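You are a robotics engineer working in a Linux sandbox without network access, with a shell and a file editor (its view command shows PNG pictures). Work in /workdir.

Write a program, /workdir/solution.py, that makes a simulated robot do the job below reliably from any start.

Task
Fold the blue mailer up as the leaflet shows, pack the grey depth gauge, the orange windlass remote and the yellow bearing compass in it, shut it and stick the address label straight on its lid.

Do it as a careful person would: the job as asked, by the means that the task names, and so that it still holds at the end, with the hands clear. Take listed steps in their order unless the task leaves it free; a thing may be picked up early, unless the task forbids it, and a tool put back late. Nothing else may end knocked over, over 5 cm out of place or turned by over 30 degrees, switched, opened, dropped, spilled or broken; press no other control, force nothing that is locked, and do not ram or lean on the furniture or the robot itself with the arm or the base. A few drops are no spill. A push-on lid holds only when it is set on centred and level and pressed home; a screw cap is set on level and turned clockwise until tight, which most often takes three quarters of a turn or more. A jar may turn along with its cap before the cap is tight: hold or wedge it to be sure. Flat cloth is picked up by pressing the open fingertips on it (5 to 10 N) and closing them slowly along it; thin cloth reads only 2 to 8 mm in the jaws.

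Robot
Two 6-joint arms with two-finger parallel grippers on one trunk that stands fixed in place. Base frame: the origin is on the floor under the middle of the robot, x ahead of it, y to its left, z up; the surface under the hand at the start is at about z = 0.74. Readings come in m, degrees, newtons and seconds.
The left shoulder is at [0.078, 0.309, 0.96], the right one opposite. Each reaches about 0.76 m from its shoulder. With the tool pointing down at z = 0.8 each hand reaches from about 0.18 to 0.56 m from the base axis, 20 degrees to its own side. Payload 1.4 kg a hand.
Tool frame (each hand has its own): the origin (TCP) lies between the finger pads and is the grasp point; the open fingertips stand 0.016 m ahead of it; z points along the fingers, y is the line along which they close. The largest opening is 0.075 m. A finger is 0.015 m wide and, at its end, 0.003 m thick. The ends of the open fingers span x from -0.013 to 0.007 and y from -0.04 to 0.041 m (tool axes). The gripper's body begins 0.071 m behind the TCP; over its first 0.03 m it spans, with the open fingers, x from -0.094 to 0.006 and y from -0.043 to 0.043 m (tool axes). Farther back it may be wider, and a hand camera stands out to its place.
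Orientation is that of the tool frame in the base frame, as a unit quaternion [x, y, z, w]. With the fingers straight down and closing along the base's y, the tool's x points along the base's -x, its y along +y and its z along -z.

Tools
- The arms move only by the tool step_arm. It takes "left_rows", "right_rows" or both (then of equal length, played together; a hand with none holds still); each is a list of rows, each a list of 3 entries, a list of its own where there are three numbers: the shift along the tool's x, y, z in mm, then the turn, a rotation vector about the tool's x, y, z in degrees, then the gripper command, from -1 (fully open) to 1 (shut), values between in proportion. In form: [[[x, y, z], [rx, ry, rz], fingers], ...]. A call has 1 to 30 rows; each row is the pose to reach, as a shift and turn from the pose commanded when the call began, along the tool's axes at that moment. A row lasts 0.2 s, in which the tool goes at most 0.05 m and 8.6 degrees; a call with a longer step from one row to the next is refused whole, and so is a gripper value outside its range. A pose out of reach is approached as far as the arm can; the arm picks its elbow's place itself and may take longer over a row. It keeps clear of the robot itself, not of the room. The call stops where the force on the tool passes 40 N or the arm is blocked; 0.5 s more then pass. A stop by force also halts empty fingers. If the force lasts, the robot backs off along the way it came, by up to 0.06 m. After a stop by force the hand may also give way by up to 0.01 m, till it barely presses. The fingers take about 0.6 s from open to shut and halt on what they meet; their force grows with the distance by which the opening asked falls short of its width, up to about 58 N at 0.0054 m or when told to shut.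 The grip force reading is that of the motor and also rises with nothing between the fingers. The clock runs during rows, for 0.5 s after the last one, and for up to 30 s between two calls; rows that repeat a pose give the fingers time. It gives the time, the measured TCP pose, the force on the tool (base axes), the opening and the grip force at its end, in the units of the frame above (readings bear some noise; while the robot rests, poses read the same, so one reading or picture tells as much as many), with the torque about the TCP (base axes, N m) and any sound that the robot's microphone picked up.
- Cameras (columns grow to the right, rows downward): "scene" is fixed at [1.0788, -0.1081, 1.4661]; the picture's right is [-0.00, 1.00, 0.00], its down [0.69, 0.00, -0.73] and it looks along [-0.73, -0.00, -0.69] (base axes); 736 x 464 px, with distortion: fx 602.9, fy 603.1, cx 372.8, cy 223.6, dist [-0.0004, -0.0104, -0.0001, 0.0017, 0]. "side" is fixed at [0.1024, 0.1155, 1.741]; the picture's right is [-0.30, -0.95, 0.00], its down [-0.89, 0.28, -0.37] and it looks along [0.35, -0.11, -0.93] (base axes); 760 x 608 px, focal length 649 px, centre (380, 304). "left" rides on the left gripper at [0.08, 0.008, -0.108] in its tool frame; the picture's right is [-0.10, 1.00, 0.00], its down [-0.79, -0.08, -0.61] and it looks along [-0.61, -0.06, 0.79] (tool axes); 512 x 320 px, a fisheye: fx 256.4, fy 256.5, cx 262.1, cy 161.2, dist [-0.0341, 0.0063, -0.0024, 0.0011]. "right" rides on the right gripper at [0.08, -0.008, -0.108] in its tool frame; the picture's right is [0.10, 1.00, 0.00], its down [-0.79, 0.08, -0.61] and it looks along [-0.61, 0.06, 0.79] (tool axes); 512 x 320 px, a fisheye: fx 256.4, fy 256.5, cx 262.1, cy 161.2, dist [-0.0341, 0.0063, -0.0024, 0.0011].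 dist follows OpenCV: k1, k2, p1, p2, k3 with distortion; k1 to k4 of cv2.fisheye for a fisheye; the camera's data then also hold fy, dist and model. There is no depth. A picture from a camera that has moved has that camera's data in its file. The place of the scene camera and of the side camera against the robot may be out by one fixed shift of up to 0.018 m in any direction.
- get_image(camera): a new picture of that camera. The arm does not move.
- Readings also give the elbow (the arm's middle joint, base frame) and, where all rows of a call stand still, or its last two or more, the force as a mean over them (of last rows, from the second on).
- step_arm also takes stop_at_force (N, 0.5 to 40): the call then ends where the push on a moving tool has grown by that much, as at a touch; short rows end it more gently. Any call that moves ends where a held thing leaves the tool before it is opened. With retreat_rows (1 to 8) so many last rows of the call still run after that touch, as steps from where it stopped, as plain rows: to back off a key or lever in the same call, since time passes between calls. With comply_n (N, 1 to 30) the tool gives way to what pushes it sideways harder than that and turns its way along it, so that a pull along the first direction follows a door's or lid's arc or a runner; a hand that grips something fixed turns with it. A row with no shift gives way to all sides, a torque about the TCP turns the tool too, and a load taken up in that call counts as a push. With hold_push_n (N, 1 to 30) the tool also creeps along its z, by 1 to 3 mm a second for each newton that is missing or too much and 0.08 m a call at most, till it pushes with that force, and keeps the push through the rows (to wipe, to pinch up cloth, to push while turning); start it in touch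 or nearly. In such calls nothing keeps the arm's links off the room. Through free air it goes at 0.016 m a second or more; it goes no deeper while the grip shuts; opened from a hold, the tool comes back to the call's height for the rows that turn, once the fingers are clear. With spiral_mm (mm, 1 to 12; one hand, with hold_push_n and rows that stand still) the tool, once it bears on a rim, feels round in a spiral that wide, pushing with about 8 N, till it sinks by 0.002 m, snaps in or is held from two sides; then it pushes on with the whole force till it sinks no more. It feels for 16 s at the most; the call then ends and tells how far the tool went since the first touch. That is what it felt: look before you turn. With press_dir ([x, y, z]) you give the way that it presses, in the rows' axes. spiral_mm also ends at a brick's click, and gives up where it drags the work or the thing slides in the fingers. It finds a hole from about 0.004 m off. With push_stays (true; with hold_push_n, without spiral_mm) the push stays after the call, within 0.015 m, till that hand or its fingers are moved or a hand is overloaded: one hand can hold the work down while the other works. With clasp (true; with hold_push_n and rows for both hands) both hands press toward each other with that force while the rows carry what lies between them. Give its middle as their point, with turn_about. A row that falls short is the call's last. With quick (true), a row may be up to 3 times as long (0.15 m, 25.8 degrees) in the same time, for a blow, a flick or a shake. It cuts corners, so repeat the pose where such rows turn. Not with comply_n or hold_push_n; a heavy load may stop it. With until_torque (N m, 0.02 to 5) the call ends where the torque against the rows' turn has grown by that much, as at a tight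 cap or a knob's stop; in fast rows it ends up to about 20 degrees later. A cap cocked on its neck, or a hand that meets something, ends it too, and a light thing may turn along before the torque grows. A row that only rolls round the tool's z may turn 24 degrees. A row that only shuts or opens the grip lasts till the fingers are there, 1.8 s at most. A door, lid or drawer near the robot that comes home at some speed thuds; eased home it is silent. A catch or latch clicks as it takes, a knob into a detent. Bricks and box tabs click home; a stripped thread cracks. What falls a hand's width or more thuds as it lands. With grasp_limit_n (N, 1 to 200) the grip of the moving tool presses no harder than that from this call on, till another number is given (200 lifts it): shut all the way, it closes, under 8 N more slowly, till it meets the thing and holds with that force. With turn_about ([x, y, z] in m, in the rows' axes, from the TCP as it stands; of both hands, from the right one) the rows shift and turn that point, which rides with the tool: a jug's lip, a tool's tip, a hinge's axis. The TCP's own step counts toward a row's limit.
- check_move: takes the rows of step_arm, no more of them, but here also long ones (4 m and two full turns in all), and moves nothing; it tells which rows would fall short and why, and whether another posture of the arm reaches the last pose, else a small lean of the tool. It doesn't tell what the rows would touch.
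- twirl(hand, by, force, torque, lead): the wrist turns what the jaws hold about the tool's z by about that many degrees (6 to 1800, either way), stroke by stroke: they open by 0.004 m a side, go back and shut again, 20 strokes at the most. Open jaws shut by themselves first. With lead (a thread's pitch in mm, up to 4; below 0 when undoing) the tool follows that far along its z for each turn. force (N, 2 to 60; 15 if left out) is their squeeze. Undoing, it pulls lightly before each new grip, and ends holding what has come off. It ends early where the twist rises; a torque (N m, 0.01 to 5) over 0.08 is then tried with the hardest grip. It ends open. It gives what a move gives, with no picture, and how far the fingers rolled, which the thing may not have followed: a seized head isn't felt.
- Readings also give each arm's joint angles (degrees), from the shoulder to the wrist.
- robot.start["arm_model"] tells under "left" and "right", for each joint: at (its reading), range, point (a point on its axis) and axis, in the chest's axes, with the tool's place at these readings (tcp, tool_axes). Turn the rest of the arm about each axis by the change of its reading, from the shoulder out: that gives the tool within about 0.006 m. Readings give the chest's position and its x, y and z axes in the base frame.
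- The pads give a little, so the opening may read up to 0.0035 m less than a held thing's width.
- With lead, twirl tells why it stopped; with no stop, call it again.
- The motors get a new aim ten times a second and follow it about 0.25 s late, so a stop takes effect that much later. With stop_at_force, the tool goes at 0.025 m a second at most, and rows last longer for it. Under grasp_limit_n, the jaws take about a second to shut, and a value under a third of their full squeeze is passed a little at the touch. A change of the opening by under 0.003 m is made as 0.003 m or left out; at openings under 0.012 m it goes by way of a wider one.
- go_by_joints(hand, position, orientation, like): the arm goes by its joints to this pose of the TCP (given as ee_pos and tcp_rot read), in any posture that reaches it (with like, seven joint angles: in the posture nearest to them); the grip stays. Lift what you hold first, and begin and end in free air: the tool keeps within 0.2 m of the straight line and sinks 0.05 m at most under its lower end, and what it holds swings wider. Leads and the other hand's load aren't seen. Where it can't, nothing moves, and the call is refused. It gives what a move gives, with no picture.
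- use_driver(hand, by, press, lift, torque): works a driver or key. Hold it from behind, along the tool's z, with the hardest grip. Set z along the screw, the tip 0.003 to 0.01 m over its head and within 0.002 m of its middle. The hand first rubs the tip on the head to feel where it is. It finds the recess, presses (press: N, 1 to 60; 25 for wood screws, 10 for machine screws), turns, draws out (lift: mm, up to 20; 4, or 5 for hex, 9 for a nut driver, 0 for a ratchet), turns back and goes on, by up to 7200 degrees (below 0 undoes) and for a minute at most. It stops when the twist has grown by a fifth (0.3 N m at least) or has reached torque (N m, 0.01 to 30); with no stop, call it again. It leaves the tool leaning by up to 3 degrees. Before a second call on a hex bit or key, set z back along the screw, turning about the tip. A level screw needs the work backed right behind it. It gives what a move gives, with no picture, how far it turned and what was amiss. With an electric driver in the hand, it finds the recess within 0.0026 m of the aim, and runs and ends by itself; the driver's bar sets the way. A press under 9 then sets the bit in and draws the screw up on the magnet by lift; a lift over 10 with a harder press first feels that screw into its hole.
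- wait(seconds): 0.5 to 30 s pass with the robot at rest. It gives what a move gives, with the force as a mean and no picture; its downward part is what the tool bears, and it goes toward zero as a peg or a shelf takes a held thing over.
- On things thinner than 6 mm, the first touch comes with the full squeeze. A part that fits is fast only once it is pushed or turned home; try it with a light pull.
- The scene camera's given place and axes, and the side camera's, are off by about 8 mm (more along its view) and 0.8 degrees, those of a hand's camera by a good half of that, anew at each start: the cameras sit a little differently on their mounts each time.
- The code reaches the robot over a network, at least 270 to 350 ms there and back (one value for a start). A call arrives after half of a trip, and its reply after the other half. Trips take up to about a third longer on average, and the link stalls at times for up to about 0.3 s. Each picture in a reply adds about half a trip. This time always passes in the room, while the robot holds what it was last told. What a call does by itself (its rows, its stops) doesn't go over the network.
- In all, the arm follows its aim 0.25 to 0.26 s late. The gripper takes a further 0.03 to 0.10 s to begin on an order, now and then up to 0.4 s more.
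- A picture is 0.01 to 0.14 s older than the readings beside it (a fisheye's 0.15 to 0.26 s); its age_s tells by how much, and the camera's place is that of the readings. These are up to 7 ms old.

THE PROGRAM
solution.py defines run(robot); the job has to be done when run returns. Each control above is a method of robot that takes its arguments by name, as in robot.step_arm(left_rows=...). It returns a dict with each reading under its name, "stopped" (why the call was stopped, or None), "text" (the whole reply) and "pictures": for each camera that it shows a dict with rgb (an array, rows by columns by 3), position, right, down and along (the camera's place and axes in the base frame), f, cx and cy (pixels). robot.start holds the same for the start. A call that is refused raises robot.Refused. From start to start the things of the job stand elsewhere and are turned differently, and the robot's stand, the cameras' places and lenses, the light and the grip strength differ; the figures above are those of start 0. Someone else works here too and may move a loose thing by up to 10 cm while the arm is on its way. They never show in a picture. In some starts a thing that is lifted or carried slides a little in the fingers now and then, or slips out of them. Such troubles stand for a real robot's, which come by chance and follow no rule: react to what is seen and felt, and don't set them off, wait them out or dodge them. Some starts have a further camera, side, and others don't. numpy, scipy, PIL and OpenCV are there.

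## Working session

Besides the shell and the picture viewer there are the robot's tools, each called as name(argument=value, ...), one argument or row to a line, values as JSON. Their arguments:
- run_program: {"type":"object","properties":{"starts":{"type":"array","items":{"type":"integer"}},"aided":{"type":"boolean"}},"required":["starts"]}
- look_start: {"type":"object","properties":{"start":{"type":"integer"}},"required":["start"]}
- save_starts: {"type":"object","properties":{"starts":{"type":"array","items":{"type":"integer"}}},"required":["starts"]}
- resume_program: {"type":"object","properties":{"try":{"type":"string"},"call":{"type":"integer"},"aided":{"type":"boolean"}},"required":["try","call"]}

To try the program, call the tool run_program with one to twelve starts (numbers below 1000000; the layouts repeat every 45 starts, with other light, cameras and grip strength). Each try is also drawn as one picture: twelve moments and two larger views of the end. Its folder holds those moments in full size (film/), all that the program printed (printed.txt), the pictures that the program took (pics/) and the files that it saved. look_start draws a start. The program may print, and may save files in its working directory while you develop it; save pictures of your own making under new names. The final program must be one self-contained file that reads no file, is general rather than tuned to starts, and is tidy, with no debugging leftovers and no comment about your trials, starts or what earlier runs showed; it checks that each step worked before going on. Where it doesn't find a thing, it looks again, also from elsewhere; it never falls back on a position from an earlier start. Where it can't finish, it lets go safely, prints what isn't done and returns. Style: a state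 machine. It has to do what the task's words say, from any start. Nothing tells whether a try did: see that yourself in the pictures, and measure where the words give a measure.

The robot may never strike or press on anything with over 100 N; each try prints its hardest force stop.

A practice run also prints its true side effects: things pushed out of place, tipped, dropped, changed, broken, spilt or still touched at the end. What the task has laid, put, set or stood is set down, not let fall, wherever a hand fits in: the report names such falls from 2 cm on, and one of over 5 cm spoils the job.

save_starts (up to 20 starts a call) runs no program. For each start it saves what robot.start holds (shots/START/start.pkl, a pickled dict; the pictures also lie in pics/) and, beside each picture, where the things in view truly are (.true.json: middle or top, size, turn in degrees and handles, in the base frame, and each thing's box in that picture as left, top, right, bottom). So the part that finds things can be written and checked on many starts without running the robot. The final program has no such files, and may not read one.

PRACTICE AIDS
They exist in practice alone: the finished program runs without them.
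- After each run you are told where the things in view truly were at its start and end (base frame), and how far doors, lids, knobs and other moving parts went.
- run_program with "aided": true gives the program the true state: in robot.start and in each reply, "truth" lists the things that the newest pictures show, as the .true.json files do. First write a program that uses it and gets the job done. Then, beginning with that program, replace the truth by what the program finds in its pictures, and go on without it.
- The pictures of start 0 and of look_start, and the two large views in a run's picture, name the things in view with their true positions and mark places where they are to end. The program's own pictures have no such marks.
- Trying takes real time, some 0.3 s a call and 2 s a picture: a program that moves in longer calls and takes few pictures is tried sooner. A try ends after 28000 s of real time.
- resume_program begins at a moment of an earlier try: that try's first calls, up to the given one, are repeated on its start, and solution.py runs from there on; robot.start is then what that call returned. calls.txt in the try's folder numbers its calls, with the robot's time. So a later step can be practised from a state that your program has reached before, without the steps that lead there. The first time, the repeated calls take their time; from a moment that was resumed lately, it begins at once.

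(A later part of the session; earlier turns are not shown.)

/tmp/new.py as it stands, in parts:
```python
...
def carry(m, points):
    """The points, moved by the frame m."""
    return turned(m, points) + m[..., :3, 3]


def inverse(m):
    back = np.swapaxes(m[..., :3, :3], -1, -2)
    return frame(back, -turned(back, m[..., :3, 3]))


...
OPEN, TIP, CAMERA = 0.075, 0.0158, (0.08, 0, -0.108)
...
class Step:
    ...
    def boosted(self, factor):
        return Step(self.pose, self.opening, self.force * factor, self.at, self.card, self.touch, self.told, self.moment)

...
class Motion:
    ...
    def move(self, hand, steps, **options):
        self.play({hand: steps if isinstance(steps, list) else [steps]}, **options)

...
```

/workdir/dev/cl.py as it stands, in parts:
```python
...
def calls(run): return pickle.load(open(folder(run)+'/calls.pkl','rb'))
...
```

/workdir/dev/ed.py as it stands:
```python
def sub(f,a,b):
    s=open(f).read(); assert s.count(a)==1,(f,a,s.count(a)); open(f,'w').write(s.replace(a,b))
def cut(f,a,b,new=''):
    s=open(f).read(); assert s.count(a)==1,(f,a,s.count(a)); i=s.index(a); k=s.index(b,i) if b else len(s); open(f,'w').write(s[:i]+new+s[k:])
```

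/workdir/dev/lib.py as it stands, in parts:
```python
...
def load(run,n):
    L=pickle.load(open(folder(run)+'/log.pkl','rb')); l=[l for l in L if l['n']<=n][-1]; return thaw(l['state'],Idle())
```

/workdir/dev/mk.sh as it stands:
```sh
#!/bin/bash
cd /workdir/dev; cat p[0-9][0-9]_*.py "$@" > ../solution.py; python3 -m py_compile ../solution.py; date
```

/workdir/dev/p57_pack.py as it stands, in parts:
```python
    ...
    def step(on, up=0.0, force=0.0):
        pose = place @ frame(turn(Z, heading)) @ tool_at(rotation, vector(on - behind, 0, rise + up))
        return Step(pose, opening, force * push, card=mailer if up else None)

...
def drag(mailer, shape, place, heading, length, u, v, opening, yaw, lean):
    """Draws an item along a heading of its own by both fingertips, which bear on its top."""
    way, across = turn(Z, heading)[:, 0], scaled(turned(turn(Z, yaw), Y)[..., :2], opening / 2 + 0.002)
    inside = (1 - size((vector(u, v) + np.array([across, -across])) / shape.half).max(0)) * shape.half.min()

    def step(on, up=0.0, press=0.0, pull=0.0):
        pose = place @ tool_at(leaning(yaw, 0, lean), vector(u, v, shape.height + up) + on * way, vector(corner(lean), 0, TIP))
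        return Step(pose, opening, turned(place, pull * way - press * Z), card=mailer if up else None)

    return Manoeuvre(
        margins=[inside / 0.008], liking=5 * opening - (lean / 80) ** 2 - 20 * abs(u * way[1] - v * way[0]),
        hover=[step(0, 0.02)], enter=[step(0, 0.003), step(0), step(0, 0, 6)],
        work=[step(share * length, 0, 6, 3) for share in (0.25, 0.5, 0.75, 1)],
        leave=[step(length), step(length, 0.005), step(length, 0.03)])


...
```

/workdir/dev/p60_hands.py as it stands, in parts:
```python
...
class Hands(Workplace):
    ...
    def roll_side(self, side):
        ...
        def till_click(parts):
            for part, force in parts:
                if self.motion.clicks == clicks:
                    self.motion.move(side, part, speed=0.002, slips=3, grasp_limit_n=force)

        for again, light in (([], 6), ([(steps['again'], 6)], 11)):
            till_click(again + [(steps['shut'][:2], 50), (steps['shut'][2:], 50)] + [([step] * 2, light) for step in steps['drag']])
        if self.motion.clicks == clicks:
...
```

resume_program(
  try="082_start135",
  call=533,
  aided=true,
)

```text
start 135: the program ran to its end; ended at 1396 s after 112 calls; force stops 1, the hardest at 40 N; side effects: ml box right back ear is still touched; picture: runs/083_start135/film.png
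truly, at the start (base frame, m): blue mailer middle [0.36, -0.149, 0.741], turned -104.0 degrees; grey depth gauge middle [0.573, 0.156, 0.758], turned -101.0 degrees; blue mailer inside top [0.364, -0.15, 0.743], turned -104.0 degrees; orange windlass remote middle [0.484, 0.169, 0.758], turned -94.0 degrees; yellow bearing compass middle [0.4, 0.181, 0.758], turned -98.0 degrees; address label middle [0.46, -0.393, 0.815], turned -123.0 degrees; blue mailer right outer wall middle [0.327, -0.282, 0.741], turned to 0.0 degrees (shut 90.0, open 0.0); blue mailer front wall middle [0.268, -0.126, 0.741], turned to 0.0 degrees (shut 90.0, open 0.0); blue mailer back wall middle [0.452, -0.172, 0.741], turned to -0.0 degrees (shut 90.0, open 0.0); blue mailer right front ear middle [0.238, -0.25, 0.741], turned to -0.0 degrees (shut 90.0, open 0.0); blue mailer right wall top middle [0.318, -0.318, 0.741], turned to 0.0 degrees (shut 90.0, open 0.0); blue mailer right back ear middle [0.42, -0.295, 0.741], turned to 0.0 degrees (shut 90.0, open 0.0); blue mailer right inner wall middle [0.309, -0.353, 0.741], turned to 0.0 degrees (shut 90.0, open 0.0); blue mailer left outer wall middle [0.393, -0.016, 0.741], turned to 0.0 degrees (shut 90.0, open 0.0); blue mailer left front ear middle [0.299, -0.003, 0.741], turned to -0.0 degrees (shut 90.0, open 0.0); blue mailer left back ear middle [0.481, -0.048, 0.741], turned to 0.0 degrees (shut 90.0, open 0.0)
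truly, at the end (base frame, m): blue mailer middle [0.378, -0.144, 0.742], turned -126.0 degrees; grey depth gauge middle [0.578, 0.156, 0.758], turned -102.0 degrees; blue mailer inside top [0.381, -0.147, 0.743], turned -126.0 degrees; orange windlass remote middle [0.484, 0.169, 0.758], turned -94.0 degrees; yellow bearing compass middle [0.372, 0.186, 0.758], turned -97.0 degrees; address label middle [0.46, -0.393, 0.815], turned -123.0 degrees; blue mailer right back ear middle [0.348, -0.242, 0.774], turned to 95.8 degrees (shut 90.0, open 0.0); blue mailer right front ear middle [0.288, -0.204, 0.776], turned to 86.8 degrees (shut 90.0, open 0.0); blue mailer right outer wall middle [0.297, -0.255, 0.742], turned to 0.2 degrees (shut 90.0, open 0.0); blue mailer right lid wing middle [0.363, -0.278, 0.869], turned to 0.0 degrees (shut 90.0, open 0.0); blue mailer right wall top middle [0.276, -0.285, 0.742], turned to 0.2 degrees (shut 90.0, open 0.0); blue mailer back wall middle [0.427, -0.18, 0.775], turned to 90.8 degrees (shut 90.0, open 0.0); instrument board middle [0.489, 0.168, 0.744], turned -98.0 degrees; blue mailer right inner wall middle [0.255, -0.313, 0.753], turned to 18.7 degrees (shut 90.0, open 0.0); blue mailer lid middle [0.432, -0.184, 0.868], turned to -7.3 degrees (shut 90.0, open 0.0); blue mailer front wall middle [0.326, -0.106, 0.775], turned to 84.9 degrees (shut 90.0, open 0.0)
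truly, parts that move: blue mailer right outer wall turns from 90 (shut) to 0 (open) degrees: 0 at the start, -0.1 to 0.6 on the way, 0.2 at the end; blue mailer front wall turns from 90 (shut) to 0 (open) degrees: 0 at the start, 0 to 142.3 on the way, 84.9 at the end; blue mailer back wall turns from 90 (shut) to 0 (open) degrees: -0 at the start, -0 to 92.2 on the way, 90.8 at the end; blue mailer right front ear turns from 90 (shut) to 0 (open) degrees: -0 at the start, -16.3 to 146.1 on the way, 86.8 at the end; blue mailer right wall top turns from 90 (shut) to 0 (open) degrees: 0 at the start, -0.4 to 3.2 on the way, 0.2 at the end; blue mailer right back ear turns from 90 (shut) to 0 (open) degrees: 0 at the start, 0 to 147.1 on the way, 95.8 at the end; blue mailer right inner wall turns from 90 (shut) to 0 (open) degrees: 0 at the start, -0.1 to 39.3 on the way, 18.7 at the end; blue mailer left outer wall turns from 90 (shut) to 0 (open) degrees: 0 at the start, 0 to 90.5 on the way, 89.9 at the end
[-0.  1. -3.] ([0.377, -0.145, 0.742], -126.0) None
570 50 [90.4, 64.4, 115.4] op 8.6 F [-0.  4.  1.] lag [ 0.  1. -2.] ([0.377, -0.145, 0.742], -126.0) None
572 6 [90.3, 64.2, 115.6] op 9.0 F [ 0. -0. -1.] lag [-1.  0. -2.] ([0.377, -0.145, 0.741], -126.0) None
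574 6 [90.3, 64.2, 115.6] op 9.0 F [ 0.  2. 10.] lag [ 1.  0. -1.] ([0.377, -0.145, 0.741], -126.0) None
576 6 [90.3, 64.5, 115.3] op 9.4 F [-0.  1. 13.] lag [ 3. -1. -0.] ([0.377, -0.145, 0.741], -126.0) None
578 6 [89.9, 69.9, 109.1] op 14.0 F [ 1. -0. -1.] lag [ 5. -2.  5.] ([0.377, -0.145, 0.741], -126.0) None
580 50 [90.3, 69.7, 110.3] op 8.6 F [ 0. -1.  2.] lag [ 3. -3.  3.] ([0.377, -0.145, 0.741], -126.0) None
582 50 [90.4, 70.6, 109.4] op 8.6 F [1. 2. 0.] lag [ 4. -2.  2.] ([0.377, -0.145, 0.742], -126.0) None
584 11 [90.3, 70.5, 109.6] op 9.0 F [ 1. -1. -2.] lag [ 3. -3.  3.] ([0.377, -0.145, 0.742], -126.0) None
586 11 [90.3, 70.4, 109.6] op 9.0 F [-2.  1.  9.] lag [ 5. -3.  4.] ([0.377, -0.145, 0.741], -126.0) None
588 11 [90.3, 70.5, 109.6] op 9.0 F [-1.  1. 16.] lag [ 6. -4.  2.] ([0.377, -0.145, 0.741], -126.0) None
locked [] RbkE=96 Linner=98 RfrE=87 Ltop=57
e "solution.py", line 2603, in roll_side
    self.motion.move(side, loosen + steps['enter'], speed=0.006, rate=3, slips=3)
    ~~~~~~~~~~~~~~~~^^^^^^^^^^^^^^^^^^^^^^^^^^^^^^^^^^^^^^^^^^^^^^^^^^^^^^^^^^^^^
  File "solution.py", line 857, in move
    self.play({hand: steps if isinstance(steps, list) else [steps]}, **options)
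    ~~~~~~~~~^^^^^^^^^^^^^^^^^^^^^^^^^^^^^^^^^^^^^^^^^^^^^^^^^^^^^^^^^^^^^^^^^^
  File "solution.py", line 852, in play
    raise Setback(self.reply['stopped'] or 'the arm fell short of a pose')
<run_path>.Setback: stopped in row 2 (left hand): the force on the tool passed its limit at 40 N (the readings are from after the stop); the commanded pose is now the measured one

grey depth gauge plan 0.18 [  0.002   0.001   0.021 -16.972  45.   ] [0.573, 0.156, 0.758] yaw -101 tilt 0
F [ 2.7 -0.6  4.5]
  after [0.558, 0.16, 0.758] yaw -101 tilt 0 [('instrument board', [0.489, 0.168, 0.744])]
yellow bearing compass plan 0.92 [ 0.     0.     0.037 57.675  1.195] [0.4, 0.181, 0.758] yaw -98 tilt 0
F [ 2.9 -0.1  3.7]
  after [0.371, 0.186, 0.758] yaw -97 tilt 0 [('instrument board', [0.489, 0.168, 0.744])]
grey depth gauge plan 1.09 [ -0.     -0.001   0.046  88.512 -40.   ] [0.558, 0.16, 0.758] yaw -101 tilt 0
F [-5.3  0.2  5.4]
  after [0.578, 0.156, 0.758] yaw -102 tilt 0 [('instrument board', [0.489, 0.168, 0.744])]
```

```bash
cd /workdir/dev; head -30 ../runs/083_start135/printed.txt | cut -c1-170; head -20 ../runs/083_start135/trace.txt | cut -c1-250; python3 - <<'E'
from lib import *
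C=pickle.load(open('/workdir/runs/083_start135/calls.pkl','rb'))
for r in C:
    if 540<r['n']<596:
        L=r['arms']['left']; m=inverse(r['place']); print(r['n'],r['rows']['left'],r['args'],'tip',(1000*carry(m@L['pose'],(0,0,TIP))).round(),'meant',(1000*carry(m@L['meant'],(0,0,TIP))).round(),'z',(m@L['pose'])[:3,2].round(2),'op %.1f sq %.0f'%(1000*L['opening'],L['squeeze']),'F',L['force'].round(),'R',r['arms']['right']['force'].round(),r['stopped'] and r['stopped'][:30])
E
cat /tmp/t124.txt /tmp/t125.txt
```

```text
568 50 [90.3, 63.2, 116.6] op 8.6 F [ 2. -2. -1.] lag [-0.  1. -3.] ([0.377, -0.145, 0.742], -126.0) None
570 50 [90.4, 64.4, 115.4] op 8.6 F [-0.  4.  1.] lag [ 0.  1. -2.] ([0.377, -0.145, 0.742], -126.0) None
572 6 [90.3, 64.2, 115.6] op 9.0 F [ 0. -0. -1.] lag [-1.  0. -2.] ([0.377, -0.145, 0.741], -126.0) None
574 6 [90.3, 64.2, 115.6] op 9.0 F [ 0.  2. 10.] lag [ 1.  0. -1.] ([0.377, -0.145, 0.741], -126.0) None
576 6 [90.3, 64.5, 115.3] op 9.4 F [-0.  1. 13.] lag [ 3. -1. -0.] ([0.377, -0.145, 0.741], -126.0) None
578 6 [89.9, 69.9, 109.1] op 14.0 F [ 1. -0. -1.] lag [ 5. -2.  5.] ([0.377, -0.145, 0.741], -126.0) None
580 50 [90.3, 69.7, 110.3] op 8.6 F [ 0. -1.  2.] lag [ 3. -3.  3.] ([0.377, -0.145, 0.741], -126.0) None
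582 50 [90.4, 70.6, 109.4] op 8.6 F [1. 2. 0.] lag [ 4. -2.  2.] ([0.377, -0.145, 0.742], -126.0) None
584 11 [90.3, 70.5, 109.6] op 9.0 F [ 1. -1. -2.] lag [ 3. -3.  3.] ([0.377, -0.145, 0.742], -126.0) None
586 11 [90.3, 70.4, 109.6] op 9.0 F [-2.  1.  9.] lag [ 5. -3.  4.] ([0.377, -0.145, 0.741], -126.0) None
588 11 [90.3, 70.5, 109.6] op 9.0 F [-1.  1. 16.] lag [ 6. -4.  2.] ([0.377, -0.145, 0.741], -126.0) None
locked [] RbkE=96 Linner=98 RfrE=87 Ltop=57
e "solution.py", line 2603, in roll_side
    self.motion.move(side, loosen + steps['enter'], speed=0.006, rate=3, slips=3)
    ~~~~~~~~~~~~~~~~^^^^^^^^^^^^^^^^^^^^^^^^^^^^^^^^^^^^^^^^^^^^^^^^^^^^^^^^^^^^^
  File "solution.py", line 857, in move
    self.play({hand: steps if isinstance(steps, list) else [steps]}, **options)
    ~~~~~~~~~^^^^^^^^^^^^^^^^^^^^^^^^^^^^^^^^^^^^^^^^^^^^^^^^^^^^^^^^^^^^^^^^^^
  File "solution.py", line 852, in play
    raise Setback(self.reply['stopped'] or 'the arm fell short of a pose')
<run_path>.Setback: stopped in row 2 (left hand): the force on the tool passed its limit at 40 N (the readings are from after the stop); the commanded pose is now the mea

grey depth gauge plan 0.18 [  0.002   0.001   0.021 -16.972  45.   ] [0.573, 0.156, 0.758] yaw -101 tilt 0
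F [ 2.7 -0.6  4.5]
  after [0.558, 0.16, 0.758] yaw -101 tilt 0 [('instrument board', [0.489, 0.168, 0.744])]
yellow bearing compass plan 0.92 [ 0.     0.     0.037 57.675  1.195] [0.4, 0.181, 0.758] yaw -98 tilt 0
F [ 2.9 -0.1  3.7]
  after [0.371, 0.186, 0.758] yaw -97 tilt 0 [('instrument board', [0.489, 0.168, 0.744])]
grey depth gauge plan 1.09 [ -0.     -0.001   0.046  88.512 -40.   ] [0.558, 0.16, 0.758] yaw -101 tilt 0
F [-5.3  0.2  5.4]
   537 look ls q0.78 (0.382 -0.138 -36)  | RbkE 88/96 Linner 62/68
   542 look ls q0.77 (0.381 -0.138 -36)  | RbkE 88/96 Linner 56/68 bk 89/91
   563 held Louter=90.0 Linner=98.0 l op 33.9 lag 2.2 F [0. 1. 3.]
  !! 590 stopped in row 2 (left hand): the force on the tool passed its limit at 40 N (the readings are from after the stop); the commanded pose is now the measured one ["left joints allow a turn about the tool's z of: [60.0, -110.0]", 'stops so far:
   595 sight gauge True 0.96 (0.571 0.166 -101) [0.573, 0.156, 0.758] yaw -101 tilt 0
   601 sight gauge True 0.84 (0.572 0.167 -102) [0.573, 0.156, 0.758] yaw -101 tilt 0
   612 sight compass True 0.78 (0.399 0.189 -98) [0.4, 0.181, 0.758] yaw -98 tilt 0
   615 sight compass True 0.90 (0.399 0.190 -98) [0.4, 0.181, 0.758] yaw -98 tilt 0
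   629 sight gauge True 0.47 (0.562 0.169 -108) [0.558, 0.16, 0.758] yaw -101 tilt 0
   634 sight gauge True 0.70 (0.556 0.172 -98) [0.558, 0.16, 0.758] yaw -101 tilt 0
543 1 {} tip [  1. 174.  89.] meant [  2. 172.  92.] z [ 0.54 -0.33 -0.77] op 48.0 sq 0 F [ 1. -0.  1.] R [-1. -2.  6.] None
544 1 {} tip [  1. 173.  91.] meant [  2. 172.  91.] z [ 0.54 -0.34 -0.77] op 48.0 sq 0 F [-1. -0.  0.] R [-0. -1.  6.] None
545 1 {} tip [  2. 171.  93.] meant [  2. 172.  91.] z [ 0.54 -0.34 -0.77] op 48.0 sq 0 F [ 1. -1.  0.] R [ 1. -1.  6.] None
546 1 {} tip [  2. 173.  90.] meant [  2. 172.  91.] z [ 0.54 -0.34 -0.77] op 48.0 sq 0 F [-0. -0.  1.] R [ 0. -2.  6.] None
547 10 {'grasp_limit_n': 200} tip [ 21. 123.  66.] meant [ 21. 122.  67.] z [ 0.54 -0.34 -0.77] op 33.9 sq 0 F [ 4. -1.  0.] R [ 0. -2.  7.] None
548 4 {} tip [ 21. 110.  63.] meant [ 21. 104.  66.] z [ 0.54 -0.32 -0.78] op 33.9 sq 0 F [2. 1. 2.] R [ 1. -2.  5.] None
549 1 {} tip [ 20. 107.  64.] meant [ 21. 104.  66.] z [ 0.54 -0.33 -0.78] op 33.9 sq 0 F [1. 1. 0.] R [ 0. -2.  6.] None
550 1 {} tip [ 19. 106.  61.] meant [ 21. 102.  65.] z [ 0.53 -0.32 -0.78] op 33.9 sq 0 F [ 1. -0.  2.] R [ 0. -1.  6.] None
551 1 {} tip [ 19. 104.  61.] meant [ 21. 102.  65.] z [ 0.54 -0.33 -0.78] op 33.9 sq 1 F [0. 1. 4.] R [-0. -1.  5.] None
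552 1 {} tip [ 20. 103.  61.] meant [ 21. 102.  65.] z [ 0.54 -0.33 -0.77] op 33.9 sq 1 F [-0.  0.  0.] R [ 0. -2.  7.] None
553 1 {} tip [ 19. 100.  61.] meant [21. 99. 64.] z [ 0.54 -0.33 -0.78] op 33.9 sq 1 F [-0.  2. -0.] R [-1. -2.  6.] None
554 1 {} tip [19. 97. 61.] meant [21. 95. 63.] z [ 0.53 -0.34 -0.78] op 33.9 sq 0 F [ 1. -0.  1.] R [-0. -1.  6.] None
555 2 {} tip [20. 94. 55.] meant [21. 92. 56.] z [ 0.53 -0.34 -0.78] op 33.9 sq 0 F [-0.  1.  0.] R [-1. -1.  6.] None
556 2 {} tip [18. 87. 54.] meant [21. 89. 55.] z [ 0.53 -0.26 -0.81] op 33.9 sq 1 F [2. 0. 0.] R [-0. -1.  5.] None
557 2 {} tip [18. 86. 48.] meant [21. 88. 47.] z [ 0.53 -0.12 -0.84] op 33.9 sq 1 F [1. 1. 2.] R [ 0. -1.  6.] None
558 3 {} tip [18. 85. 33.] meant [21. 88. 33.] z [ 0.52 -0.02 -0.85] op 33.9 sq 0 F [2. 0. 2.] R [ 1. -0.  5.] None
559 1 {} tip [18. 86. 31.] meant [21. 88. 33.] z [ 0.53 -0.01 -0.85] op 33.9 sq 1 F [ 1. -1.  0.] R [-1. -1.  5.] None
560 1 {} tip [18. 86. 31.] meant [21. 88. 33.] z [ 0.53 -0.01 -0.85] op 33.9 sq 1 F [0. 2. 2.] R [-0. -2.  6.] None
561 3 {} tip [22. 86. 20.] meant [21. 88. 18.] z [ 0.54 -0.   -0.84] op 33.9 sq 1 F [1. 0. 1.] R [ 0. -0.  5.] None
562 0 {'seconds': 8} tip [21. 86. 19.] meant [21. 88. 18.] z [ 0.54 -0.   -0.84] op 33.9 sq 1 F [0. 1. 3.] R [-1. -2.  6.] None
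564 2 {} tip [22. 91. 20.] meant [21. 92. 18.] z [ 0.54  0.01 -0.84] op 24.2 sq 2 F [0. 2. 1.] R [-1. -2.  6.] None
565 2 {} tip [23. 95. 20.] meant [21. 96. 18.] z [ 0.55  0.01 -0.84] op 14.8 sq 2 F [ 1.  1. -1.] R [-2. -2.  7.] None
566 1 {} tip [23. 95. 20.] meant [21. 96. 18.] z [ 0.55  0.01 -0.84] op 15.2 sq 1 F [-0.  1. -0.] R [-1. -2.  6.] None
567 1 {} tip [22. 95. 20.] meant [21. 96. 18.] z [ 0.55  0.01 -0.84] op 15.6 sq 2 F [-1.  3. -1.] R [-1. -1.  7.] None
568 3 {'grasp_limit_n': 50} tip [22. 99. 21.] meant [ 21. 100.  18.] z [ 0.54  0.01 -0.84] op 8.6 sq 44 F [ 2. -2. -1.] R [-1. -1.  8.] None
570 2 {'grasp_limit_n': 50} tip [21. 99. 20.] meant [ 21. 100.  18.] z [ 0.54  0.05 -0.84] op 8.6 sq 46 F [-0.  4.  1.] R [ 0. -3.  7.] None
572 2 {'grasp_limit_n': 6} tip [ 22. 100.  20.] meant [ 21. 100.  18.] z [ 0.55  0.03 -0.84] op 9.0 sq 8 F [ 0. -0. -1.] R [-1. -3.  6.] None
574 3 {'grasp_limit_n': 6} tip [20. 99. 17.] meant [ 21. 100.  16.] z [ 0.54  0.02 -0.84] op 9.0 sq 8 F [ 0.  2. 10.] R [ 0. -2.  6.] None
576 3 {'grasp_limit_n': 6} tip [18. 99. 12.] meant [ 21. 100.  12.] z [ 0.53  0.02 -0.85] op 9.4 sq 8 F [-0.  1. 13.] R [-1. -1.  5.] None
578 8 {'grasp_limit_n': 6} tip [16. 97. 16.] meant [21. 98. 21.] z [ 0.52  0.01 -0.85] op 14.0 sq 0 F [ 1. -0. -1.] R [ 1. -1.  6.] None
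580 3 {'grasp_limit_n': 50} tip [ 16. 101.  15.] meant [ 21. 100.  18.] z [ 0.52  0.02 -0.85] op 8.6 sq 47 F [ 0. -1.  2.] R [-1. -1.  6.] None
582 2 {'grasp_limit_n': 50} tip [16. 99. 15.] meant [ 21. 100.  18.] z [ 0.52  0.04 -0.85] op 8.6 sq 50 F [1. 2. 0.] R [-1. -2.  8.] None
584 2 {'grasp_limit_n': 11} tip [ 17. 100.  15.] meant [ 21. 100.  18.] z [ 0.53  0.03 -0.85] op 9.0 sq 14 F [ 1. -1. -2.] R [-1. -1.  6.] None
586 3 {'grasp_limit_n': 11} tip [ 15. 100.  12.] meant [ 21. 100.  16.] z [ 0.52  0.02 -0.85] op 9.0 sq 14 F [-2.  1.  9.] R [ 1. -1.  5.] None
588 3 {'grasp_limit_n': 11} tip [14. 99. 10.] meant [ 21. 100.  12.] z [ 0.52  0.02 -0.86] op 9.0 sq 13 F [-1.  1. 16.] R [ 1. -2.  5.] None
590 11 {} tip [13. 98.  5.] meant [34. 98. 25.] z [ 0.51  0.02 -0.86] op 14.0 sq 0 F [ 1.  0. -0.] R [0. 0. 1.] stopped in row 2 (left hand): 
591 10 {'grasp_limit_n': 200} tip [-1. 98. 79.] meant [ 2. 98. 85.] z [ 0.49  0.02 -0.87] op 14.0 sq 0 F [ 0. -0.  0.] R [ 1. -0.  0.] None
592 0 {'hand': 'left', 'position': [0.42629999999999996, -0.07059999999999989, 0.8421999999999998], 'like': [45.8, 41.2, 0.0, 83.3, 23.3, 93.4, 7.7], 'orientation': [0.3061016426208269, 0.9103022705390605, -0.10003321654275389, 0.26008636301116]} tip [-1. 99. 79.] meant [-1. 98. 79.] z [ 0.49  0.02 -0.87] op 14.0 sq 0 F [-1.  0. -0.] R [0. 0. 0.] None
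593 20 {} tip [-345.  360.  215.] meant [-345.  362.  214.] z [ 0.14 -0.1  -0.98] op 14.0 sq 0 F [0. 0. 1.] R [-0. -0.  1.] None
594 10 {} tip [-86. 368. 151.] meant [-85. 368. 151.] z [ 0.43 -0.05 -0.9 ] op 19.9 sq 0 F [-2.  1.  0.] R [0. 1. 0.] None
35 lay_label [-0.85 40.  ] 0.65
35 pin_label [58.11 -0.21] 1.24
35 done []
4 lay_label [-1.   34.16] 0.9
4 pin_label [43.99 -0.02] 1.77
4 done []
13 lay_label [-0.15 34.35] 1.19
13 pin_label [66.59 12.49] 0.23
13 done []
20 lay_label [-0.12 34.81] 0.93
20 pin_label [60.28  1.65] 0.91
20 done []
8 lay_label [-0.03 34.21] 1.12
8 pin_label [28.9 -0. ] 1.87
8 done []
41 lay_label [-0.36 33.47] 0.95
41 pin_label [65.5  11.42] 0.4
41 done []
36 fold the lid flaps [] 15s
136 fold the lid flaps [] 13s
39 fetch an item ['3 fetch an item: there is no room for the hands', '21 fetch an item: there is no room for the hands', '25 fetch an item: there is no room for the hands', '29 fetch an item: there is no room for the hands'] 238s
4 fold the lid flaps [] 11s
11 fold the lid flaps [] 18s
13 fold the lid flaps [] 14s
17 fold the lid flaps [] 16s
33 fold the lid flaps [] 15s
44 fold the lid flaps [] 13s
```

```bash
cd /workdir/dev; python3 - <<'E'
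from ed import *
sub('p60_hands.py','''                    self.motion.move(side, part, speed=0.002, slips=3, grasp_limit_n=force)
''','''                    self.motion.move(side, part, speed=0.002, slips=3, grasp_limit_n=force)
            if self.arms[side].load.any():
                self.motion.move(side, [self.arms[side].step.boosted(0)] * 2, slips=3)
''')
sub('p57_pack.py',"step(0), step(0, 0, 6)],","step(0), step(0, 0, 11)],")
sub('p57_pack.py',"step(share * length, 0, 6, 3)","step(share * length, 0, 11, 7)")
sub('p57_pack.py',"leave=[step(length), step(length, 0.005)","leave=[step(length, 0, 6), step(length), step(length, 0.005)")
E
./mk.sh x_dev.py e47.py
```

```text
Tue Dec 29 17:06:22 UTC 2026
```

resume_program(
  try="082_start135",
  call=533,
  aided=true,
)

```text
start 135: the program ran to its end; ended at 1540 s after 220 calls; force stops 0; side effects: ml box right back ear is still touched; picture: runs/084_start135/film.png
truly, at the start (base frame, m): blue mailer middle [0.36, -0.149, 0.741], turned -104.0 degrees; grey depth gauge middle [0.573, 0.156, 0.758], turned -101.0 degrees; blue mailer inside top [0.364, -0.15, 0.743], turned -104.0 degrees; orange windlass remote middle [0.484, 0.169, 0.758], turned -94.0 degrees; yellow bearing compass middle [0.4, 0.181, 0.758], turned -98.0 degrees; address label middle [0.46, -0.393, 0.815], turned -123.0 degrees; blue mailer right outer wall middle [0.327, -0.282, 0.741], turned to 0.0 degrees (shut 90.0, open 0.0); blue mailer front wall middle [0.268, -0.126, 0.741], turned to 0.0 degrees (shut 90.0, open 0.0); blue mailer back wall middle [0.452, -0.172, 0.741], turned to -0.0 degrees (shut 90.0, open 0.0); blue mailer right front ear middle [0.238, -0.25, 0.741], turned to -0.0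 degrees (shut 90.0, open 0.0); blue mailer right wall top middle [0.318, -0.318, 0.741], turned to 0.0 degrees (shut 90.0, open 0.0); blue mailer right back ear middle [0.42, -0.295, 0.741], turned to 0.0 degrees (shut 90.0, open 0.0); blue mailer right inner wall middle [0.309, -0.353, 0.741], turned to 0.0 degrees (shut 90.0, open 0.0); blue mailer left outer wall middle [0.393, -0.016, 0.741], turned to 0.0 degrees (shut 90.0, open 0.0); blue mailer left front ear middle [0.299, -0.003, 0.741], turned to -0.0 degrees (shut 90.0, open 0.0); blue mailer left back ear middle [0.481, -0.048, 0.741], turned to 0.0 degrees (shut 90.0, open 0.0)
truly, at the end (base frame, m): blue mailer middle [0.375, -0.142, 0.741], turned -125.0 degrees; grey depth gauge middle [0.591, 0.152, 0.758], turned -101.0 degrees; blue mailer inside top [0.378, -0.145, 0.743], turned -125.0 degrees; orange windlass remote middle [0.484, 0.169, 0.758], turned -94.0 degrees; yellow bearing compass middle [0.365, 0.187, 0.758], turned -98.0 degrees; address label middle [0.46, -0.393, 0.815], turned -123.0 degrees; blue mailer right back ear middle [0.347, -0.241, 0.773], turned to 96.6 degrees (shut 90.0, open 0.0); blue mailer right front ear middle [0.287, -0.205, 0.776], turned to 86.7 degrees (shut 90.0, open 0.0); blue mailer right outer wall middle [0.297, -0.255, 0.742], turned to 0.4 degrees (shut 90.0, open 0.0); blue mailer right lid wing middle [0.363, -0.277, 0.869], turned to 0.0 degrees (shut 90.0, open 0.0); blue mailer right wall top middle [0.276, -0.285, 0.742], turned to 0.2 degrees (shut 90.0, open 0.0); blue mailer back wall middle [0.425, -0.177, 0.775], turned to 91.0 degrees (shut 90.0, open 0.0); instrument board middle [0.489, 0.168, 0.744], turned -98.0 degrees; blue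 mailer right inner wall middle [0.256, -0.313, 0.753], turned to 18.7 degrees (shut 90.0, open 0.0); blue mailer lid middle [0.43, -0.181, 0.868], turned to -7.5 degrees (shut 90.0, open 0.0); blue mailer front wall middle [0.322, -0.105, 0.775], turned to 84.9 degrees (shut 90.0, open 0.0)
truly, parts that move: blue mailer right outer wall turns from 90 (shut) to 0 (open) degrees: 0 at the start, 0 to 0.5 on the way, 0.4 at the end; blue mailer front wall turns from 90 (shut) to 0 (open) degrees: 0 at the start, 0 to 84.9 on the way, 84.9 at the end; blue mailer back wall turns from 90 (shut) to 0 (open) degrees: -0 at the start, -0 to 91.3 on the way, 91 at the end; blue mailer right front ear turns from 90 (shut) to 0 (open) degrees: -0 at the start, -0 to 86.8 on the way, 86.7 at the end; blue mailer right wall top turns from 90 (shut) to 0 (open) degrees: 0 at the start, 0 to 0.2 on the way, 0.2 at the end; blue mailer right back ear turns from 90 (shut) to 0 (open) degrees: 0 at the start, 0 to 97.2 on the way, 96.6 at the end; blue mailer right inner wall turns from 90 (shut) to 0 (open) degrees: 0 at the start, 0 to 18.7 on the way, 18.7 at the end; blue mailer left outer wall turns from 90 (shut) to 0 (open) degrees: 0 at the start, 0 to 90.4 on the way, 51.8 at the end
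 6 [90.3, 64.7, 115.1] op 9.0 F [ 1.  0. 12.] lag [4. 1. 0.] ([0.375, -0.144, 0.741], -125.0) None
662 None [90.3, 65.0, 114.9] op 9.0 F [-2.  1.  3.] lag [-2.  1. -4.] ([0.375, -0.144, 0.741], -125.0) None
664 6 [89.9, 62.8, 112.0] op 14.0 F [ 1. -0. -2.] lag [2. 1. 3.] ([0.374, -0.144, 0.742], -125.0) None
666 50 [90.2, 63.6, 116.2] op 8.6 F [1. 1. 2.] lag [-1. -1.  1.] ([0.374, -0.144, 0.741], -125.0) None
668 50 [90.4, 64.4, 115.4] op 8.6 F [1. 2. 1.] lag [ 0.  1. -0.] ([0.375, -0.144, 0.742], -125.0) None
670 11 [90.3, 64.3, 115.5] op 9.0 F [ 2. -3. -2.] lag [-2. -0.  0.] ([0.375, -0.144, 0.742], -125.0) None
672 11 [90.3, 64.2, 115.6] op 9.0 F [1. 0. 9.] lag [ 1. -1.  2.] ([0.375, -0.144, 0.741], -125.0) None
674 11 [90.3, 64.5, 115.3] op 9.0 F [-1. -1. 15.] lag [ 3. -1.  0.] ([0.375, -0.144, 0.741], -125.0) None
676 None [90.3, 64.6, 115.2] op 9.0 F [-2.  3.  3.] lag [-1.  0. -4.] ([0.375, -0.144, 0.741], -125.0) None
679 25 [90.3, 63.4, 116.4] op 8.6 F [-0.  1.  2.] lag [ 4. -4.  3.] ([0.376, -0.144, 0.741], -125.0) None
681 6 [90.3, 63.4, 116.4] op 8.6 F [-2.  1. 10.] lag [ 5. -4.  1.] ([0.376, -0.144, 0.741], -125.0) None
683 6 [90.3, 63.5, 116.3] op 8.6 F [-0. -1. 22.] lag [ 7. -5.  1.] ([0.376, -0.144, 0.741], -125.0) None
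685 6 [90.2, 63.6, 116.2] op 8.6 F [-2.  1. 28.] lag [12. -8.  9.] ([0.376, -0.144, 0.741], -125.0) None
687 20 [90.4, 65.7, 114.2] op 9.0 F [-6.  8. 28.] lag [11. -5.  6.] ([0.376, -0.144, 0.741], -125.0) None
689 20 [90.4, 68.4, 111.6] op 10.1 F [-5.  7. 27.] lag [10. -5.  5.] ([0.376, -0.144, 0.741], -126.0) None
691 20 [90.0, 68.8, 111.2] op 9.0 F [-2. -4. 25.] lag [ 8. -6.  3.] ([0.376, -0.144, 0.741], -126.0) None
693 None [90.0, 69.1, 110.9] op 9.0 F [-3. -1.  7.] lag [ 2. -4. -6.] ([0.376, -0.144, 0.741], -126.0) None
locked [] RbkE=97 Linner=70 RfrE=87 Ltop=39 LfrE=88 Louter=52
grey depth gauge plan 0.23 [ -0.      0.002   0.015 -16.299  45.12 ] [0.573, 0.156, 0.758] yaw -101 tilt 0
F [ 4.1 -0.4  7.7]
  after [0.565, 0.158, 0.758] yaw -101 tilt 0 [('instrument board', [0.489, 0.168, 0.744])]
yellow bearing compass plan 1.54 [ 0.    -0.     0.027 12.985  1.838] [0.4, 0.181, 0.758] yaw -98 tilt 0
F [ 3.6 -0.8  6.7]
  after [0.365, 0.187, 0.758] yaw -98 tilt 0 [('instrument board', [0.488, 0.168, 0.744])]
grey depth gauge plan 0.91 [ -0.      0.002   0.05   89.276 -40.   ] [0.564, 0.158, 0.758] yaw -101 tilt 0
F [-3.6  0.4  7.2]
  after [0.591, 0.152, 0.758] yaw -101 tilt 0 [('instrument board', [0.489, 0.168, 0.744])]
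```

```bash
cd /workdir/dev; cat ../runs/084_start135/printed.txt | cut -c1-170; head -12 ../runs/084_start135/trace.txt | cut -c1-250
```

```text
570 50 [90.3, 63.1, 116.7] op 8.6 F [-1.  2.  0.] lag [-2.  1. -1.] ([0.377, -0.146, 0.742], -126.0) None
572 50 [90.4, 64.0, 115.8] op 8.6 F [-1.  4.  0.] lag [-1.  1. -3.] ([0.377, -0.146, 0.742], -126.0) None
574 6 [90.3, 63.7, 116.0] op 9.0 F [0. 0. 0.] lag [-1.  1. -2.] ([0.377, -0.145, 0.741], -126.0) None
576 6 [90.3, 63.7, 116.0] op 9.0 F [ 1. -1.  8.] lag [ 1.  1. -1.] ([0.377, -0.145, 0.741], -126.0) None
578 6 [90.3, 64.2, 115.6] op 9.0 F [ 0. -1. 13.] lag [ 3. -0. -1.] ([0.377, -0.145, 0.741], -126.0) None
580 None [90.3, 64.5, 115.3] op 9.0 F [-1.  2.  2.] lag [-1.  1. -6.] ([0.377, -0.145, 0.741], -126.0) None
582 6 [89.9, 62.1, 112.6] op 14.0 F [ 1.  0. -0.] lag [2. 0. 1.] ([0.375, -0.145, 0.741], -125.0) None
584 50 [90.3, 63.0, 116.8] op 8.6 F [ 1. -0.  1.] lag [-0. -2. -1.] ([0.375, -0.145, 0.741], -125.0) None
586 50 [90.4, 63.9, 115.9] op 8.6 F [1. 1. 1.] lag [ 1. -0. -2.] ([0.376, -0.145, 0.742], -125.0) None
588 11 [90.3, 63.9, 115.9] op 9.0 F [ 3. -3.  0.] lag [-1. -2. -2.] ([0.376, -0.145, 0.741], -125.0) None
590 11 [90.3, 63.9, 115.9] op 9.0 F [-1.  1. 10.] lag [ 3. -0. -0.] ([0.375, -0.145, 0.741], -125.0) None
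592 11 [90.3, 64.0, 115.8] op 9.0 F [-1.  1. 16.] lag [ 4. -2. -2.] ([0.375, -0.145, 0.741], -125.0) None
594 None [90.3, 64.1, 115.7] op 9.0 F [-1.  2.  3.] lag [ 0. -1. -7.] ([0.376, -0.145, 0.741], -125.0) None
597 25 [90.3, 63.1, 116.7] op 8.6 F [-0.  1.  0.] lag [ 5. -6.  2.] ([0.376, -0.145, 0.741], -126.0) None
599 6 [90.3, 63.0, 116.8] op 8.6 F [-4.  3. 12.] lag [ 6. -6.  0.] ([0.376, -0.145, 0.741], -126.0) None
601 6 [90.3, 63.2, 116.6] op 8.6 F [-8.  8. 22.] lag [ 8. -5.  1.] ([0.376, -0.145, 0.741], -126.0) None
603 6 [90.3, 63.9, 115.9] op 8.6 F [-7.  6. 28.] lag [12. -9.  8.] ([0.376, -0.145, 0.741], -126.0) None
605 20 [90.3, 65.3, 114.5] op 9.4 F [-5.  6. 26.] lag [10. -5.  4.] ([0.377, -0.145, 0.741], -126.0) None
607 20 [90.4, 66.2, 113.7] op 10.1 F [-4. 10. 27.] lag [ 9. -5.  3.] ([0.377, -0.145, 0.741], -127.0) None
609 20 [90.1, 65.3, 114.6] op 9.0 F [-1. -4. 25.] lag [ 7. -7.  2.] ([0.378, -0.145, 0.741], -127.0) None
611 None [90.3, 64.7, 115.1] op 9.0 F [-2.  2.  3.] lag [ 1. -4. -6.] ([0.378, -0.145, 0.741], -127.0) None
locked [] RbkE=96 Linner=70 RfrE=87 Ltop=39 LfrE=88 Louter=52
652 50 [90.3, 63.5, 116.3] op 8.2 F [ 0. -1.  0.] lag [-2. -0. -0.] ([0.375, -0.144, 0.742], -125.0) None
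654 50 [90.3, 64.4, 115.4] op 8.6 F [1. 3. 0.] lag [-2.  2. -2.] ([0.376, -0.144, 0.742], -125.0) None
656 6 [90.3, 64.3, 115.5] op 9.0 F [ 2. -1.  0.] lag [-2.  1. -0.] ([0.376, -0.144, 0.741], -125.0) None
658 6 [90.3, 64.3, 115.5] op 9.0 F [ 1. -2.  8.] lag [0. 1. 1.] ([0.375, -0.144, 0.741], -125.0) None
660 6 [90.3, 64.7, 115.1] op 9.0 F [ 1.  0. 12.] lag [4. 1. 0.] ([0.375, -0.144, 0.741], -125.0) None
662 None [90.3, 65.0, 114.9] op 9.0 F [-2.  1.  3.] lag [-2.  1. -4.] ([0.375, -0.144, 0.741], -125.0) None
664 6 [89.9, 62.8, 112.0] op 14.0 F [ 1. -0. -2.] lag [2. 1. 3.] ([0.374, -0.144, 0.742], -125.0) None
666 50 [90.2, 63.6, 116.2] op 8.6 F [1. 1. 2.] lag [-1. -1.  1.] ([0.374, -0.144, 0.741], -125.0) None
668 50 [90.4, 64.4, 115.4] op 8.6 F [1. 2. 1.] lag [ 0.  1. -0.] ([0.375, -0.144, 0.742], -125.0) None
670 11 [90.3, 64.3, 115.5] op 9.0 F [ 2. -3. -2.] lag [-2. -0.  0.] ([0.375, -0.144, 0.742], -125.0) None
672 11 [90.3, 64.2, 115.6] op 9.0 F [1. 0. 9.] lag [ 1. -1.  2.] ([0.375, -0.144, 0.741], -125.0) None
674 11 [90.3, 64.5, 115.3] op 9.0 F [-1. -1. 15.] lag [ 3. -1.  0.] ([0.375, -0.144, 0.741], -125.0) None
676 None [90.3, 64.6, 115.2] op 9.0 F [-2.  3.  3.] lag [-1.  0. -4.] ([0.375, -0.144, 0.741], -125.0) None
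679 25 [90.3, 63.4, 116.4] op 8.6 F [-0.  1.  2.] lag [ 4. -4.  3.] ([0.376, -0.144, 0.741], -125.0) None
681 6 [90.3, 63.4, 116.4] op 8.6 F [-2.  1. 10.] lag [ 5. -4.  1.] ([0.376, -0.144, 0.741], -125.0) None
683 6 [90.3, 63.5, 116.3] op 8.6 F [-0. -1. 22.] lag [ 7. -5.  1.] ([0.376, -0.144, 0.741], -125.0) None
685 6 [90.2, 63.6, 116.2] op 8.6 F [-2.  1. 28.] lag [12. -8.  9.] ([0.376, -0.144, 0.741], -125.0) None
687 20 [90.4, 65.7, 114.2] op 9.0 F [-6.  8. 28.] lag [11. -5.  6.] ([0.376, -0.144, 0.741], -125.0) None
689 20 [90.4, 68.4, 111.6] op 10.1 F [-5.  7. 27.] lag [10. -5.  5.] ([0.376, -0.144, 0.741], -126.0) None
691 20 [90.0, 68.8, 111.2] op 9.0 F [-2. -4. 25.] lag [ 8. -6.  3.] ([0.376, -0.144, 0.741], -126.0) None
693 None [90.0, 69.1, 110.9] op 9.0 F [-3. -1.  7.] lag [ 2. -4. -6.] ([0.376, -0.144, 0.741], -126.0) None
locked [] RbkE=97 Linner=70 RfrE=87 Ltop=39 LfrE=88 Louter=52
grey depth gauge plan 0.23 [ -0.      0.002   0.015 -16.299  45.12 ] [0.573, 0.156, 0.758] yaw -101 tilt 0
F [ 4.1 -0.4  7.7]
  after [0.565, 0.158, 0.758] yaw -101 tilt 0 [('instrument board', [0.489, 0.168, 0.744])]
yellow bearing compass plan 1.54 [ 0.    -0.     0.027 12.985  1.838] [0.4, 0.181, 0.758] yaw -98 tilt 0
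F [ 3.6 -0.8  6.7]
  after [0.365, 0.187, 0.758] yaw -98 tilt 0 [('instrument board', [0.488, 0.168, 0.744])]
grey depth gauge plan 0.91 [ -0.      0.002   0.05   89.276 -40.   ] [0.564, 0.158, 0.758] yaw -101 tilt 0
F [-3.6  0.4  7.2]
  after [0.591, 0.152, 0.758] yaw -101 tilt 0 [('instrument board', [0.489, 0.168, 0.744])]
   537 look ls q0.75 (0.382 -0.138 -36)  | RbkE 88/96 Linner 62/68
   542 look ls q0.76 (0.381 -0.138 -36)  | RbkE 88/96 Linner 56/68 bk 89/91
   567 held Louter=90.0 Linner=97.6 l op 33.9 lag 3.6 F [0. 2. 3.]
   615 look ls q0.75 (0.381 -0.136 -36) Louter=51 Linner=28 | RbkE 88/96 Linner 28/70
   621 look ls q0.78 (0.380 -0.136 -35)  | RbkE 89/96 Linner 57/70
   648 held Louter=89.9 Linner=99.1 l op 33.9 lag 3.0 F [ 1. -0.  3.]
   697 look ls q0.74 (0.379 -0.135 -35) Louter=51 Linner=28 | RbkE 89/97 Linner 28/70
   700 sight gauge True 0.91 (0.572 0.165 -100) [0.573, 0.156, 0.758] yaw -101 tilt 0
   703 sight gauge True 0.80 (0.572 0.165 -100) [0.573, 0.156, 0.758] yaw -101 tilt 0
   721 sight compass True 0.91 (0.398 0.190 -98) [0.4, 0.181, 0.758] yaw -98 tilt 0
   725 sight compass True 0.82 (0.399 0.190 -98) [0.4, 0.181, 0.758] yaw -98 tilt 0
   738 sight gauge True 0.93 (0.564 0.171 -100) [0.564, 0.158, 0.758] yaw -101 tilt 0
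```

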